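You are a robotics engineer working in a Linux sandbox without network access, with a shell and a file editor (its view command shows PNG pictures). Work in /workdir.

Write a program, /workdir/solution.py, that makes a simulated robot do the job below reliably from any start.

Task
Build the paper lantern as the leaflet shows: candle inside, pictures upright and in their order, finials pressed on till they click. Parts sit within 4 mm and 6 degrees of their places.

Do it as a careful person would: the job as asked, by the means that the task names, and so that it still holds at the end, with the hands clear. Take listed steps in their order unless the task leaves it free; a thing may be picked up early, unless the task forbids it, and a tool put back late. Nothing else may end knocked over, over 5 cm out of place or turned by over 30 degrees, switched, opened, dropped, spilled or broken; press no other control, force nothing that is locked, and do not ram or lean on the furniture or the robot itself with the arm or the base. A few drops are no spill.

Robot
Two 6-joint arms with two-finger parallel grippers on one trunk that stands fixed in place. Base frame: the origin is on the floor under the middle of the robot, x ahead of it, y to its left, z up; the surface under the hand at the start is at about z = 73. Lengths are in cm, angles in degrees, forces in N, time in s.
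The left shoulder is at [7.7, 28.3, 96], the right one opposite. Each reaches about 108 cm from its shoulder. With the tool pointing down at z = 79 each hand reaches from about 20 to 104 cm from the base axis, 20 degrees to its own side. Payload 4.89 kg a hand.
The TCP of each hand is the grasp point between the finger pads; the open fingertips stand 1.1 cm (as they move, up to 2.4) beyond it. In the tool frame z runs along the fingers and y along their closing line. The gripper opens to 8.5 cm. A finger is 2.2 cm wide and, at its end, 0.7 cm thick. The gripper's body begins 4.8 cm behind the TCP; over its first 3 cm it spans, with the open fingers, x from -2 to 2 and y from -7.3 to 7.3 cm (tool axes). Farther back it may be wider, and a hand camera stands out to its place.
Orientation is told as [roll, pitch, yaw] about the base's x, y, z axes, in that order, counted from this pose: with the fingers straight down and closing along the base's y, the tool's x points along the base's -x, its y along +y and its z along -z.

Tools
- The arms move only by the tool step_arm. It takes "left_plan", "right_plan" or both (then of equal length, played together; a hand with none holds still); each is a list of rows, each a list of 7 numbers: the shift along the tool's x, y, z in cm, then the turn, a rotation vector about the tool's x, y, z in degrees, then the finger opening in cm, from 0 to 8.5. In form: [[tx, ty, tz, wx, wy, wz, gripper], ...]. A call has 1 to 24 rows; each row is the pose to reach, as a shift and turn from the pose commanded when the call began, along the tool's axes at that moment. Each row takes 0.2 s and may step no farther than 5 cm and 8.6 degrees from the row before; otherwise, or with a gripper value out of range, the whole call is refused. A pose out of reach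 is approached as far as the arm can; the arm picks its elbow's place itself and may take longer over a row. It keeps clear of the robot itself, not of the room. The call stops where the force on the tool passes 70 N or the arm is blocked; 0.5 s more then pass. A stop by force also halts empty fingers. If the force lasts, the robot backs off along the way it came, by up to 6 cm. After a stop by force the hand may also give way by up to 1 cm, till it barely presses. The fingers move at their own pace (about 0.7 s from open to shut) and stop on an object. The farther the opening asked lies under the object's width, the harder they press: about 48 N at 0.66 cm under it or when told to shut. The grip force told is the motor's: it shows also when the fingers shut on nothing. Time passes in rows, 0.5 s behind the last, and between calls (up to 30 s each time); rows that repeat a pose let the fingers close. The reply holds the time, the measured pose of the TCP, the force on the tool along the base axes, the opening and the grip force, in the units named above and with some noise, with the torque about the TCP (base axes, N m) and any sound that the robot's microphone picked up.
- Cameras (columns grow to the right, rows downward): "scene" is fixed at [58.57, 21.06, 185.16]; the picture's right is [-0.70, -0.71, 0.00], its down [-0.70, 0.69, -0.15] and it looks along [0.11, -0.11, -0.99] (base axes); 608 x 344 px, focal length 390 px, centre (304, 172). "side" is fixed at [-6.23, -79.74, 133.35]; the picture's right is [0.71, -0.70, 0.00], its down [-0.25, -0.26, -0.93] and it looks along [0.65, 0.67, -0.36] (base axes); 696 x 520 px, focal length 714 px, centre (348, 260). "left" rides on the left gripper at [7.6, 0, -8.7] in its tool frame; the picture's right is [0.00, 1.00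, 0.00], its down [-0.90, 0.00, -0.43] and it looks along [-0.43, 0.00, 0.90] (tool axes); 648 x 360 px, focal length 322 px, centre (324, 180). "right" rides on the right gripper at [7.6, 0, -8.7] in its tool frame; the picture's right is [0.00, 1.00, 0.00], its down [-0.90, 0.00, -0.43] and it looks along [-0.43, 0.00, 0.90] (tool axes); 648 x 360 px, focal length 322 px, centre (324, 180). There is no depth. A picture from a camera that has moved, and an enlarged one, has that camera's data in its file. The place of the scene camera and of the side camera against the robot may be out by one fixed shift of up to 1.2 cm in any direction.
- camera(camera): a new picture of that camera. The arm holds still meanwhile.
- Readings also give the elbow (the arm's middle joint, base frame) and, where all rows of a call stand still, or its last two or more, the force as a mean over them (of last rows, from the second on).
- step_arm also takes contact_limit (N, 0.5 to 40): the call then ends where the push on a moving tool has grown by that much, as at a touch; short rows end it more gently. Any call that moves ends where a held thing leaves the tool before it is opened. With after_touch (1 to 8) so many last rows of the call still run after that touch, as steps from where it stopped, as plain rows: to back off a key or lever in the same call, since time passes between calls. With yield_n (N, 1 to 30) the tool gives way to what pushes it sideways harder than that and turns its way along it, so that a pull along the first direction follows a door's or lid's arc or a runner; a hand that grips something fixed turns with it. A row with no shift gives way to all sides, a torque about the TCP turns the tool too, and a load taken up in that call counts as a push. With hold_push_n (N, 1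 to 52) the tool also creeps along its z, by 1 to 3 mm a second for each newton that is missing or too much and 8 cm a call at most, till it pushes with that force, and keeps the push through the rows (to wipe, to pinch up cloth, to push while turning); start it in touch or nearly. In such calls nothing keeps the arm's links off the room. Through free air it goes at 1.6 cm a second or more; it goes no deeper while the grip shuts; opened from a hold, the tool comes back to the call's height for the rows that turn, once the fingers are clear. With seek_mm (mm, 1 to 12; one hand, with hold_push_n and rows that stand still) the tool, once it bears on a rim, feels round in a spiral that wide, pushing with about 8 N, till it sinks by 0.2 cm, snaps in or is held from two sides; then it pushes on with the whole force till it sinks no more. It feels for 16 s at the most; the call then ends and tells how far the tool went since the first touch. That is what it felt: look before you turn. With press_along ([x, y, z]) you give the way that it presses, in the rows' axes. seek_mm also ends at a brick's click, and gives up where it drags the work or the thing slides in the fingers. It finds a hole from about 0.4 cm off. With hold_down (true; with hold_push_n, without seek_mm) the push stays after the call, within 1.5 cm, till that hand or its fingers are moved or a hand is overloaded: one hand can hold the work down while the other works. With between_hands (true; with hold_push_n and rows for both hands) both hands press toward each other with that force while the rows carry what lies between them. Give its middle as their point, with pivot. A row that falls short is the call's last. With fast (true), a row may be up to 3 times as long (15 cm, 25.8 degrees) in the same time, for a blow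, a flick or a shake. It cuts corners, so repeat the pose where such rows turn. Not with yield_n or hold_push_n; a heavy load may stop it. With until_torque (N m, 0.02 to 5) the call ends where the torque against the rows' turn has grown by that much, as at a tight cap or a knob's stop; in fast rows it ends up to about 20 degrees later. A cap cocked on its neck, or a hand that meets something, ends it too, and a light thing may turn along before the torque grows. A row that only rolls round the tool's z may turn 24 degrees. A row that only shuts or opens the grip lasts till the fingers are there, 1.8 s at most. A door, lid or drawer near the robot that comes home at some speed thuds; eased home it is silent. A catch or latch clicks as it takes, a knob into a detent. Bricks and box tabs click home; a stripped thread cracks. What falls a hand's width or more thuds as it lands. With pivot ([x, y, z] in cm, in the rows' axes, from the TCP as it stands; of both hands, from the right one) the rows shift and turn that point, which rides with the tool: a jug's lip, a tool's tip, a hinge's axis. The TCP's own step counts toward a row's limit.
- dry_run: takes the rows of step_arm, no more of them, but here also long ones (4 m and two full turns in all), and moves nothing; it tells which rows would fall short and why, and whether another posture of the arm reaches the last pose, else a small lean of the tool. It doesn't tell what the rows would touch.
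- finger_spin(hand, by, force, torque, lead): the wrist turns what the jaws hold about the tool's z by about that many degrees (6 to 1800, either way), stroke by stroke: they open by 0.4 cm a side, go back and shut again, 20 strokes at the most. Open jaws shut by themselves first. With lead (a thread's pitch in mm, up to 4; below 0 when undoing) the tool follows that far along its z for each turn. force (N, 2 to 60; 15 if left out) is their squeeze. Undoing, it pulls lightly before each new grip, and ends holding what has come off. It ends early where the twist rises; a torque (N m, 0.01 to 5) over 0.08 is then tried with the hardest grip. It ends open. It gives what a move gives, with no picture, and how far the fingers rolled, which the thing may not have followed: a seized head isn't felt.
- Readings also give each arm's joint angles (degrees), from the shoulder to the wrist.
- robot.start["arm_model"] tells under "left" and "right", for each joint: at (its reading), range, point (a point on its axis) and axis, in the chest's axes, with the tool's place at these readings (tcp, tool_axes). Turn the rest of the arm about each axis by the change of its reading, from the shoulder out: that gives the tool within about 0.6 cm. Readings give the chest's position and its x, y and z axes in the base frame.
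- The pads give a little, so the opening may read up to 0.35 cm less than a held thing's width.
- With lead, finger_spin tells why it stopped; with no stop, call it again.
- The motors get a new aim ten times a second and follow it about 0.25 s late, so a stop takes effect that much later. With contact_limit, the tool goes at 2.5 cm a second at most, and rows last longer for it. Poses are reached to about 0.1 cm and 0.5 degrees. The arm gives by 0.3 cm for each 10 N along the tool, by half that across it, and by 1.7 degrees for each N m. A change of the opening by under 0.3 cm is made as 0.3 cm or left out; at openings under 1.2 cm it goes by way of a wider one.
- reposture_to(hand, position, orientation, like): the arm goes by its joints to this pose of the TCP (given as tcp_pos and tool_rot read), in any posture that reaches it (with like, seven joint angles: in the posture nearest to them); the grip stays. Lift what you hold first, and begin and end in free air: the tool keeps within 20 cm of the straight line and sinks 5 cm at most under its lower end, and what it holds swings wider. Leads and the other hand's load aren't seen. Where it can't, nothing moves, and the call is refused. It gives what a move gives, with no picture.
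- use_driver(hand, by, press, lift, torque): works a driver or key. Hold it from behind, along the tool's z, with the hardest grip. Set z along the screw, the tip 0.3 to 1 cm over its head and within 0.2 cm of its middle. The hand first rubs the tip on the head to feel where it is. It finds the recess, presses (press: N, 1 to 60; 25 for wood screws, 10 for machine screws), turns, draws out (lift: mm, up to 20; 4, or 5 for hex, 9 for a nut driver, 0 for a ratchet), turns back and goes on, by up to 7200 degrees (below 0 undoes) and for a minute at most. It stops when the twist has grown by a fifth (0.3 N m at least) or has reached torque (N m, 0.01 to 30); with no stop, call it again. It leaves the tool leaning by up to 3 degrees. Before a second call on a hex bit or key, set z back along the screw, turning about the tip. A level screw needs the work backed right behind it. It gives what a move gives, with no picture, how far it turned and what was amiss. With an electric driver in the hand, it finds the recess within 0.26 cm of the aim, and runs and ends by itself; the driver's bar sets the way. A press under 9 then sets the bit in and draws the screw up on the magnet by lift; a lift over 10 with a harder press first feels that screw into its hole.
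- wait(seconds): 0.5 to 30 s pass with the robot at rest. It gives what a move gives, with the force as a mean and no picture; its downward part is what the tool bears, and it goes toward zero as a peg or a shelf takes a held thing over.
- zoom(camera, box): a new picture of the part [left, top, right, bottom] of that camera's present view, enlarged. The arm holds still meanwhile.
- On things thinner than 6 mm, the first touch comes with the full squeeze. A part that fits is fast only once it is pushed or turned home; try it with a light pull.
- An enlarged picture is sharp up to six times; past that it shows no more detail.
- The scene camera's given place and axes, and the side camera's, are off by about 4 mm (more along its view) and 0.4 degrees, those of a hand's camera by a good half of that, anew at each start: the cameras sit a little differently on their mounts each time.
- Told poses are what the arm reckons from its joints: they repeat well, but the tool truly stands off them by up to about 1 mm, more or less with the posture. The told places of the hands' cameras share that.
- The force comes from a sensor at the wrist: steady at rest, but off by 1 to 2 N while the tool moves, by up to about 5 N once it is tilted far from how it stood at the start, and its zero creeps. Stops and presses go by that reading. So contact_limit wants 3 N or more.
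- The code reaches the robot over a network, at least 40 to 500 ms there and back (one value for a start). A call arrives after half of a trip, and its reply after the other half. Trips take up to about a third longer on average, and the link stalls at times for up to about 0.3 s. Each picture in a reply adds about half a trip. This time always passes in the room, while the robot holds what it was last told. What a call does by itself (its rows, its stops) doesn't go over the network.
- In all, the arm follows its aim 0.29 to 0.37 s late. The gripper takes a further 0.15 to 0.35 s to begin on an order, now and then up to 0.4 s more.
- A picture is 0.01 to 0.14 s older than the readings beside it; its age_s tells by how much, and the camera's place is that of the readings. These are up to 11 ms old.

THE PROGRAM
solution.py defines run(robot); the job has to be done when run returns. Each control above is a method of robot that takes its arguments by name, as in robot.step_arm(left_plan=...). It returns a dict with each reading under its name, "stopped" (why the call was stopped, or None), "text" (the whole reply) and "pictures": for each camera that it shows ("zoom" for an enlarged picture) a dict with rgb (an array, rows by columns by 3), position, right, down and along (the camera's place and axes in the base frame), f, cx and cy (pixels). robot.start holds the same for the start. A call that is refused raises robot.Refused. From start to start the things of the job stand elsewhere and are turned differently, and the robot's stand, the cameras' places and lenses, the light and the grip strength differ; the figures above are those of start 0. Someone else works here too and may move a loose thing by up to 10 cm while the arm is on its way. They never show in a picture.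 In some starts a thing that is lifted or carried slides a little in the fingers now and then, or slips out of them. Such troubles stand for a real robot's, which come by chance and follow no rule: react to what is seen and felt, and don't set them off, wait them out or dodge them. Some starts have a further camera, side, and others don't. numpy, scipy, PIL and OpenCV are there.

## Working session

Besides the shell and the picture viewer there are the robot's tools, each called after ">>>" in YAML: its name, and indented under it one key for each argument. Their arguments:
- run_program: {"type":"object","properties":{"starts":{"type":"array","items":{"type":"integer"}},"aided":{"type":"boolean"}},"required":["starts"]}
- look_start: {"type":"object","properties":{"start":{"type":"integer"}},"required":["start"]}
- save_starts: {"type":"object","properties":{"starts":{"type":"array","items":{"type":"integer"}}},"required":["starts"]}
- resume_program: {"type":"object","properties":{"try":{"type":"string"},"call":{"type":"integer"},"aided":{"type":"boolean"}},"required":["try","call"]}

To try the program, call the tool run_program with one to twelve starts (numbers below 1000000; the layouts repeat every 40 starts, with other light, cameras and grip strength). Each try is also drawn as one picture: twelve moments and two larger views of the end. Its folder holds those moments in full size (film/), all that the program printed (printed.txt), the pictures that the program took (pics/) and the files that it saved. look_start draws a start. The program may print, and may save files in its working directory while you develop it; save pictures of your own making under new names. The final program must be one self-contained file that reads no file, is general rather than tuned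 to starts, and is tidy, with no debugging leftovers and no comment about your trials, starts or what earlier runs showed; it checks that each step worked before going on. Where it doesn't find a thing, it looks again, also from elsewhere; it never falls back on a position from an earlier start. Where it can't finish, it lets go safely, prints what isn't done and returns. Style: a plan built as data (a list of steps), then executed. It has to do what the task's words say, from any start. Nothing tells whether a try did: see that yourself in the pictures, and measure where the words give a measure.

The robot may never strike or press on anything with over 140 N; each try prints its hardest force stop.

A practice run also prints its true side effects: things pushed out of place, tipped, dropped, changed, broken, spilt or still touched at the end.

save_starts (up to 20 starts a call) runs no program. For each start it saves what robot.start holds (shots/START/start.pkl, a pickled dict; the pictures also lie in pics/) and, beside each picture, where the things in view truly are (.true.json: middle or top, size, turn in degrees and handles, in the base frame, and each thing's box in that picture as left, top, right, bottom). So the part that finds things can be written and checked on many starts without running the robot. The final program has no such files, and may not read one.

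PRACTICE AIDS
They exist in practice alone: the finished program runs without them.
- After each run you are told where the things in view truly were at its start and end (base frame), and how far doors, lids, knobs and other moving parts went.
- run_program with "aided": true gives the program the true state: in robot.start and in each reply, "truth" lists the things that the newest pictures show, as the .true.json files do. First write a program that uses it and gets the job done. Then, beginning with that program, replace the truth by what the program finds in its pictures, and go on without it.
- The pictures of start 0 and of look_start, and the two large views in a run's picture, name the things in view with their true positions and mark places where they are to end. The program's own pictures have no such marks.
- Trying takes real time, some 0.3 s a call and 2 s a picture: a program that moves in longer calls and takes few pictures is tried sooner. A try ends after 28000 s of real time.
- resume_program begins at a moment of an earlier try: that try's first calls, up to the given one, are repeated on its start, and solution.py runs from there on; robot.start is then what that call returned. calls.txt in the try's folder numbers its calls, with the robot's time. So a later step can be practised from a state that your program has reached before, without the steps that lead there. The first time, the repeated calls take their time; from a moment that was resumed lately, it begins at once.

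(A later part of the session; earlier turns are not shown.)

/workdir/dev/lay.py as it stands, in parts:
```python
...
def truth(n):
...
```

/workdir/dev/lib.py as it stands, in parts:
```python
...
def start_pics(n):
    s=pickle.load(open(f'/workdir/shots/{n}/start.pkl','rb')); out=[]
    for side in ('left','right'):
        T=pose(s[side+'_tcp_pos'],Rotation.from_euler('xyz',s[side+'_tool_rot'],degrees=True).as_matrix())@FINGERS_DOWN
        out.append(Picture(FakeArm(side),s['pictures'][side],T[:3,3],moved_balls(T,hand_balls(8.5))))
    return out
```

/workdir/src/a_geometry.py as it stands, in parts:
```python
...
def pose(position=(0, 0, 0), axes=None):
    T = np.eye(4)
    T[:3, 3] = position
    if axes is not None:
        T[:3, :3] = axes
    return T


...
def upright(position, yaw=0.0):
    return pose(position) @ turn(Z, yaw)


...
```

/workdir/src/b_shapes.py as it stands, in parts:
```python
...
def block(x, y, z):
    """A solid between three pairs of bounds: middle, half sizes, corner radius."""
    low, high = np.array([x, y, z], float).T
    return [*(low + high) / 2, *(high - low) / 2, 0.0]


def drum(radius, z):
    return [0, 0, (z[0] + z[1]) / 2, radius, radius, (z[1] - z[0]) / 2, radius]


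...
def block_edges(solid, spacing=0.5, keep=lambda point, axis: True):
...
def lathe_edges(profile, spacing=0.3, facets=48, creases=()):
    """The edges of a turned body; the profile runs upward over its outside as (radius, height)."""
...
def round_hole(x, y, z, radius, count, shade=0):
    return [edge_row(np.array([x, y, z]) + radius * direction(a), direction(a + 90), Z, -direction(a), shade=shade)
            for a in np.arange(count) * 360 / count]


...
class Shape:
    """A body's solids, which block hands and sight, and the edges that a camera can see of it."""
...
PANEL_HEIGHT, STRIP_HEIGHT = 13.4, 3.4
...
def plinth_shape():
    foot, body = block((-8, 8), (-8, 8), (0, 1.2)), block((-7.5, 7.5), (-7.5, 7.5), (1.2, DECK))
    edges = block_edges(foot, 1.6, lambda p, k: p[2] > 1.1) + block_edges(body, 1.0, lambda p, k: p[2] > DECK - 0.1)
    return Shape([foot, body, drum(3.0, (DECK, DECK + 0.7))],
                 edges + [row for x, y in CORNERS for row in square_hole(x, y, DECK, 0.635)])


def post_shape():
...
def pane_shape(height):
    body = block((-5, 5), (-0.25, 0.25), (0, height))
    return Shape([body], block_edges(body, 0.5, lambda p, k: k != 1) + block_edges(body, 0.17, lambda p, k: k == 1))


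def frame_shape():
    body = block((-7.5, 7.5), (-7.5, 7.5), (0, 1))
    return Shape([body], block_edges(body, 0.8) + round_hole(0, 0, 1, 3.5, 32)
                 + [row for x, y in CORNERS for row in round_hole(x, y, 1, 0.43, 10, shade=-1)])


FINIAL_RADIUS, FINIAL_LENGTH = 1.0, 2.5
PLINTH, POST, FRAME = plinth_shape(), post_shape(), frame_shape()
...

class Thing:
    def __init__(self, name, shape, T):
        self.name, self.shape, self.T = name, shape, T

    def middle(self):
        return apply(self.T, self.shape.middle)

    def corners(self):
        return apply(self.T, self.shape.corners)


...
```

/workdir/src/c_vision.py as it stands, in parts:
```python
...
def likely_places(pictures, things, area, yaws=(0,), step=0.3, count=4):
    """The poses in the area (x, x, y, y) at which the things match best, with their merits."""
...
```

View /workdir/dev/a.png

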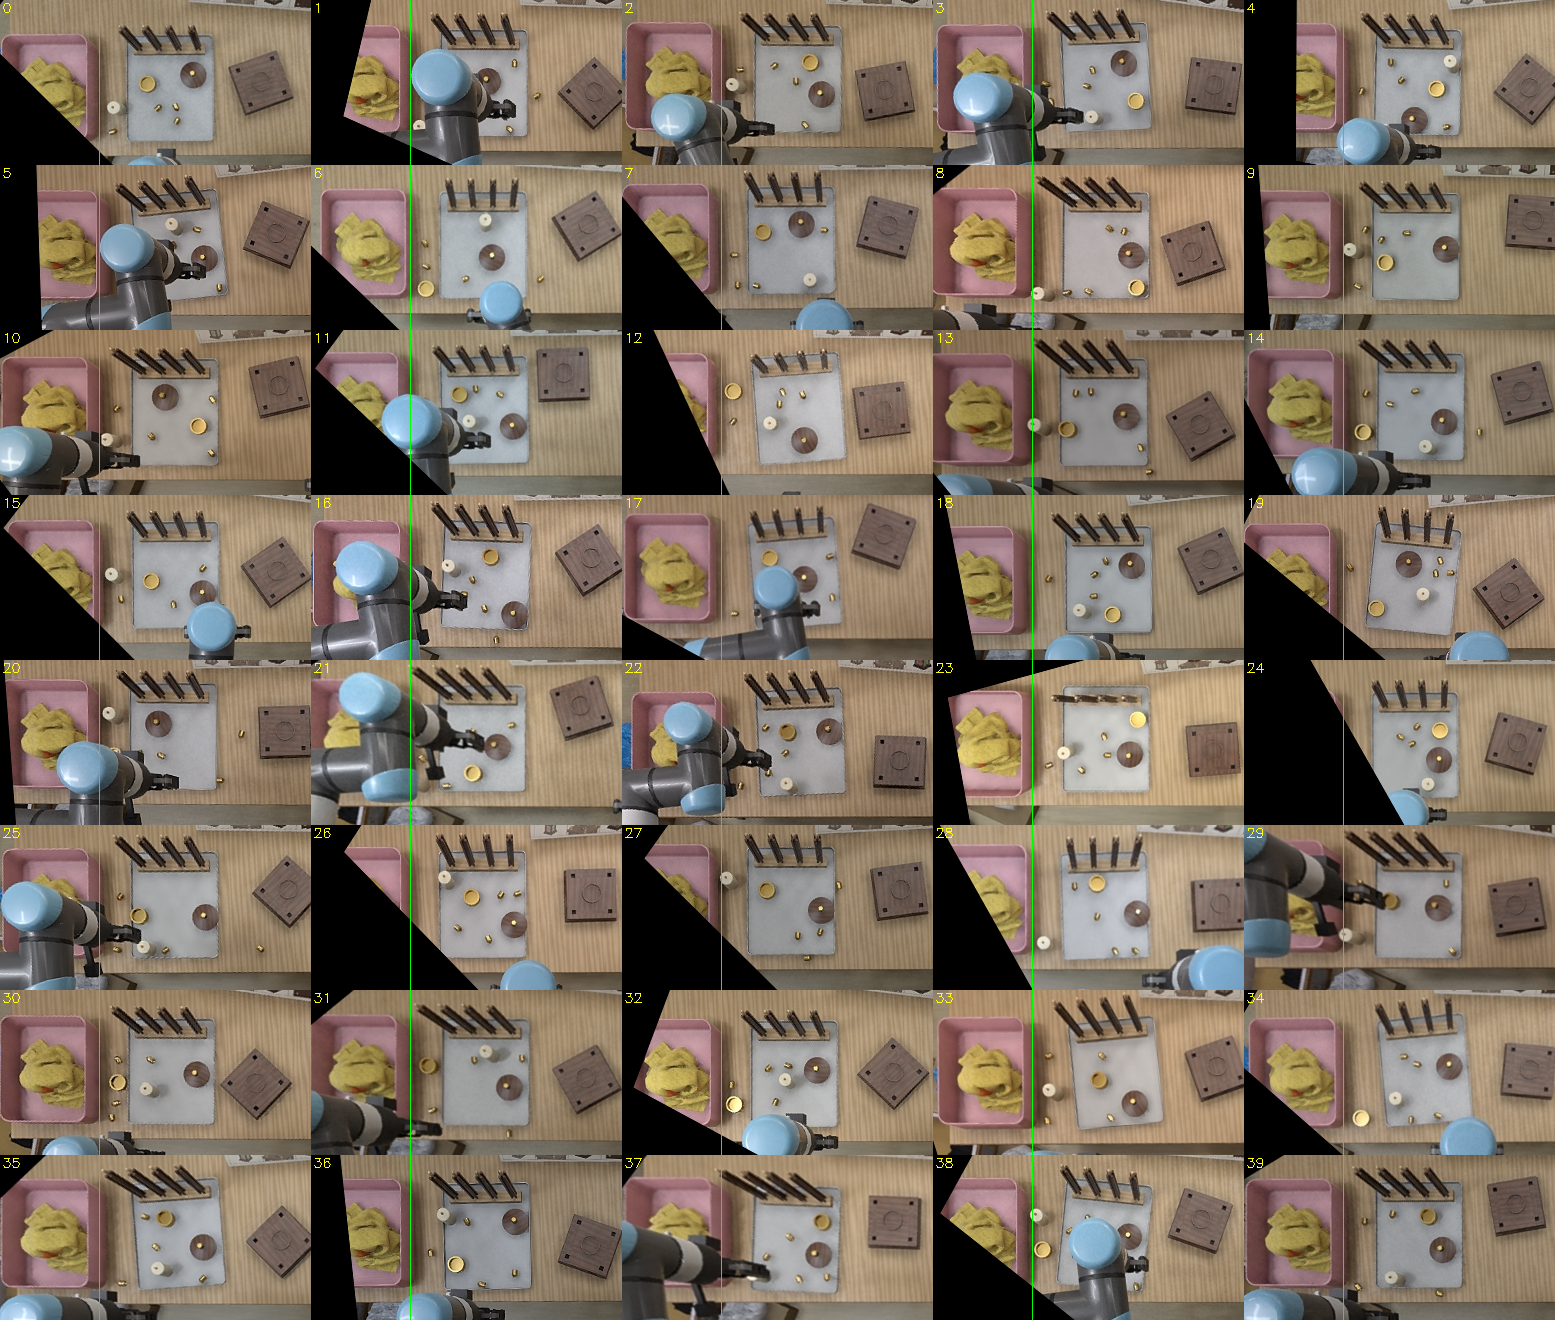

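```bash
cd /workdir && python - <<'EOF'
s=open('/workdir/src/b_shapes.py').read()
a=s.index('FINIAL_RADIUS, FINIAL_LENGTH = 1.0'); b=s.index('class Thing:')
s=s[:a]+'''def tray_shape(x, y, extras):
    """A tray with a low rim between these bounds, and what is fixed in it."""
    rims = [block(x, (v - 0.13, v + 0.13), (0, 1)) for v in y] + [block((v - 0.13, v + 0.13), y, (0, 1)) for v in x]
    edges = block_edges(block(x, y, (0, 0.9)), 2.0, lambda p, k: p[2] > 0.8)
    return Shape([block(x, y, (0, TRAY_FLOOR))] + rims + extras, edges)


TABLE, TRAY_FLOOR = 73.0, 0.4
FINIAL_RADIUS, FINIAL_LENGTH = 0.9, 2.45
LID_PLUG, LID_TOP, KNOB_TOP = 0.6, 0.9, 3.6
PLINTH, POST, FRAME = plinth_shape(), post_shape(), frame_shape()
PANEL, STRIP = pane_shape(PANEL_HEIGHT), pane_shape(STRIP_HEIGHT)
HOLDER = Shape([drum(2.5, (0, 2.2))],
               lathe_edges([(0, 0), (2.48, 0), (2.48, 2.18), (0, 2.18)]) + round_hole(0, 0, 2.2, 2.0, 36))
CANDLE = Shape([drum(1.9, (0, 6.0)), drum(0.35, (6.0, 8.0))],
               lathe_edges([(0, 0), (1.9, 0), (1.9, 5.85), (1.75, 6.0), (0, 6.0)], creases=(2,)))
FINIAL = Shape([drum(FINIAL_RADIUS, (0, 1.8)), drum(0.55, (1.8, FINIAL_LENGTH))],
               lathe_edges([(0, 0), (FINIAL_RADIUS, 0), (FINIAL_RADIUS, 1.3), (0.95, 1.65), (0.6, 2.12),
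                            (0.12, FINIAL_LENGTH), (0, FINIAL_LENGTH)], 0.15, 36, creases=(1,)))
LID = Shape([drum(3.4, (0, LID_PLUG)), drum(4.1, (LID_PLUG, LID_TOP)), drum(0.9, (2.0, KNOB_TOP))],
            lathe_edges([(0, LID_PLUG), (4.1, LID_PLUG), (4.1, LID_TOP), (0, LID_TOP)], creases=(2,))
            + lathe_edges([(0.9, 2.0), (0.9, 3.2), (0.6, KNOB_TOP), (0, KNOB_TOP)], 0.3, 24, creases=(2,)))
STAND = tray_shape((-28.6, 3.4), (-13.3, 13.3), [block((-1.7, 1.7), (-11, 11), (TRAY_FLOOR, 2.3))])
RACK = tray_shape((-2.7, 29.8), (-19.6, 7.0), [block((-1.3, 13.3), (-4.1, 4.1), (TRAY_FLOOR, 3.4)),
                                               block((-1.3, 13.3), (-16.9, -8.7), (TRAY_FLOOR, 2.0))])
BIN_BODY = block((-16, 16), (-13, 13), (0, 7))
BIN = Shape([BIN_BODY, block((-12, 12), (-11, 11), (7, 12))],
            block_edges(BIN_BODY, 1.5, lambda p, k: k < 2 and abs(p[k]) < BIN_BODY[3 + k] - 3))
BIN.hollow = True


'''+s[b:]
s=s.replace("BIN_BODY = block((-16, 16), (-13, 13), (0, 7))\nBIN = Shape([BIN_BODY, block((-12, 12), (-11, 11), (7, 12))],","BIN_BODY = block((-16, 16), (-13, 13), (0, 7))\nBIN = Shape([BIN_BODY],").replace("BIN.hollow = True\n","")
open('/workdir/src/b_shapes.py','w').write(s)
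EOF
cat > dev/t3.py <<'EOF'
exec(open('/workdir/dev/lib.py').read())
sys.path.insert(0,'/workdir/dev'); from lay import truth
def on(z=0): return pose(Z*(TABLE+z))
stand=[Thing('s',STAND,on())]+[Thing('p',POST,on(.5)@pose(Y*y)) for y in (-9,-3,3,9)]
rack=[Thing('r',RACK,on())]+[Thing('p',sh,on(.4)@upright([x,y,0],90)) for x in (0,4,8,12) for sh,y in ((PANEL,0),(STRIP,-12.8))]
for n in map(int,sys.argv[1:]):
    P=start_pics(n); T=truth(n); out=[]
    g=lambda nm:np.mean([t['centre'] for t in T if t['name'].startswith(nm)],0)
    t0=time.time()
    for nm,things,area,yaws,tr in (('pl',[Thing('p',PLINTH,on())],(60,100,-25,35),np.arange(-45,45,3),g('lantern plinth')),
        ('st',stand,(80,110,5,70),np.arange(-10,11,2),g('lantern post')),('rk',rack,(55,90,-50,10),np.arange(-20,21,2),g('chrys')),
        ('fr',[Thing('p',FRAME,on(1.4))],(70,110,-60,0),np.arange(-45,45,3),g('top')),
        ('ho',[Thing('p',HOLDER,on(.2))],(55,100,0,80),[0],g('candle holder')),('ca',[Thing('p',CANDLE,on(.2))],(55,100,0,80),[0],g('battery')),
        ('lid',[Thing('p',LID,on(.4))],(55,100,0,80),[0],g('lantern post')),('bin',[Thing('p',BIN,on())],(60,100,40,100),[-4,-2,0,2,4],g('lantern post'))):
        c=likely_places(P,things,area,yaws); d=c[0][0][:2,3]-tr[:2]
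        out.append(f"{nm} {d[0]:.1f},{d[1]:.1f} {c[0][1]:.2f}/{c[1][1]:.2f}")
    print(n,' | '.join(out),round(time.time()-t0),flush=True)
EOF
python dev/t3.py 0 1 2 3 4 5 6 7 8 9 10 11
```

```text
0 pl 0.1,-0.4 0.43/0.43 | st -2.4,-34.6 0.08/0.08 | rk 0.2,-0.5 0.41/0.41 | fr 0.3,-0.2 0.35/0.35 | ho 0.6,-0.1 0.46/0.46 | ca 3.5,-0.4 0.35/0.33 | lid -8.2,-7.5 0.37/0.37 | bin -18.8,0.7 0.23/0.23 9
1 pl 0.5,0.0 0.48/0.20 | st 0.6,0.2 0.41/0.39 | rk -0.3,-0.1 0.32/0.32 | fr 0.2,0.2 0.32/0.32 | ho -0.1,-0.5 0.38/0.38 | ca 29.5,-4.1 0.47/0.44 | lid -11.5,-1.2 0.39/0.39 | bin -20.3,36.4 0.28/0.28 10
2 pl 0.4,0.0 0.52/0.20 | st -0.3,5.7 0.23/0.22 | rk -0.1,0.7 0.42/0.42 | fr 0.3,0.3 0.32/0.32 | ho 0.2,0.3 0.48/0.48 | ca 7.5,3.6 0.45/0.42 | lid -16.9,-7.4 0.48/0.26 | bin -16.4,-1.3 0.29/0.29 9
3 pl -0.2,-0.1 0.42/0.20 | st -1.4,-0.3 0.43/0.40 | rk -0.8,-0.1 0.32/0.32 | fr -0.5,-0.1 0.23/0.23 | ho -0.4,-0.1 0.50/0.28 | ca 31.7,-9.4 0.36/0.32 | lid -8.4,-6.5 0.43/0.17 | bin -13.6,35.3 0.25/0.25 9
4 pl 0.1,0.0 0.42/0.21 | st -12.8,5.0 0.08/0.08 | rk -0.6,0.4 0.41/0.41 | fr -0.0,0.5 0.36/0.36 | ho 0.1,-0.6 0.45/0.45 | ca -0.1,0.1 0.40/0.27 | lid -23.7,0.6 0.42/0.42 | bin -16.0,1.0 0.25/0.25 10
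5 pl 0.2,0.0 0.46/0.27 | st -0.5,0.1 0.31/0.31 | rk 0.1,-0.2 0.34/0.29 | fr 0.3,0.1 0.35/0.35 | ho 0.3,0.7 0.41/0.41 | ca 4.7,14.5 0.34/0.33 | lid -15.6,-8.8 0.39/0.39 | bin -20.5,35.1 0.27/0.27 8
6 pl -0.3,-0.6 0.42/0.24 | st -0.0,-0.2 0.26/0.26 | rk -0.3,-0.1 0.40/0.34 | fr -0.8,0.4 0.33/0.33 | ho -0.0,-0.2 0.40/0.40 | ca -2.8,16.6 0.41/0.40 | lid -15.4,-3.1 0.40/0.40 | bin -11.6,-2.7 0.24/0.24 9
7 pl 0.5,-0.3 0.37/0.18 | st 0.9,-0.0 0.24/0.24 | rk -0.4,-0.3 0.47/0.40 | fr 7.2,10.4 0.24/0.21 | ho 17.1,-13.7 0.30/0.30 | ca 0.8,-0.1 0.29/0.29 | lid -7.0,-3.2 0.42/0.21 | bin -16.7,36.8 0.20/0.20 11
8 pl 0.4,-0.2 0.48/0.18 | st 0.8,-0.3 0.26/0.26 | rk 0.3,0.1 0.38/0.38 | fr -5.6,13.1 0.27/0.25 | ho -0.1,0.3 0.54/0.25 | ca 25.1,8.9 0.40/0.40 | lid -15.2,-8.0 0.47/0.47 | bin -11.4,35.9 0.24/0.24 11
9 pl 0.3,-0.3 0.47/0.16 | st -0.0,-1.0 0.18/0.18 | rk -0.1,-0.3 0.45/0.39 | fr 0.3,-0.3 0.34/0.18 | ho 7.2,10.7 0.28/0.27 | ca 0.4,-0.9 0.34/0.28 | lid -12.1,-9.9 0.34/0.34 | bin -11.6,37.3 0.21/0.21 10
10 pl 0.2,0.3 0.47/0.27 | st -0.0,6.1 0.41/0.41 | rk 0.1,-0.3 0.35/0.35 | fr -1.5,35.2 0.36/0.36 | ho 0.5,0.1 0.55/0.55 | ca 19.3,3.1 0.50/0.43 | lid -7.9,2.9 0.44/0.26 | bin -11.9,35.7 0.24/0.24 11
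11 pl 0.5,-0.2 0.47/0.15 | st 0.6,0.2 0.48/0.48 | rk 0.1,-0.0 0.40/0.40 | fr 0.4,-0.4 0.32/0.25 | ho 0.6,0.0 0.45/0.45 | ca 22.1,16.6 0.32/0.31 | lid -16.9,-9.3 0.44/0.44 | bin -11.6,36.7 0.26/0.26 10
```

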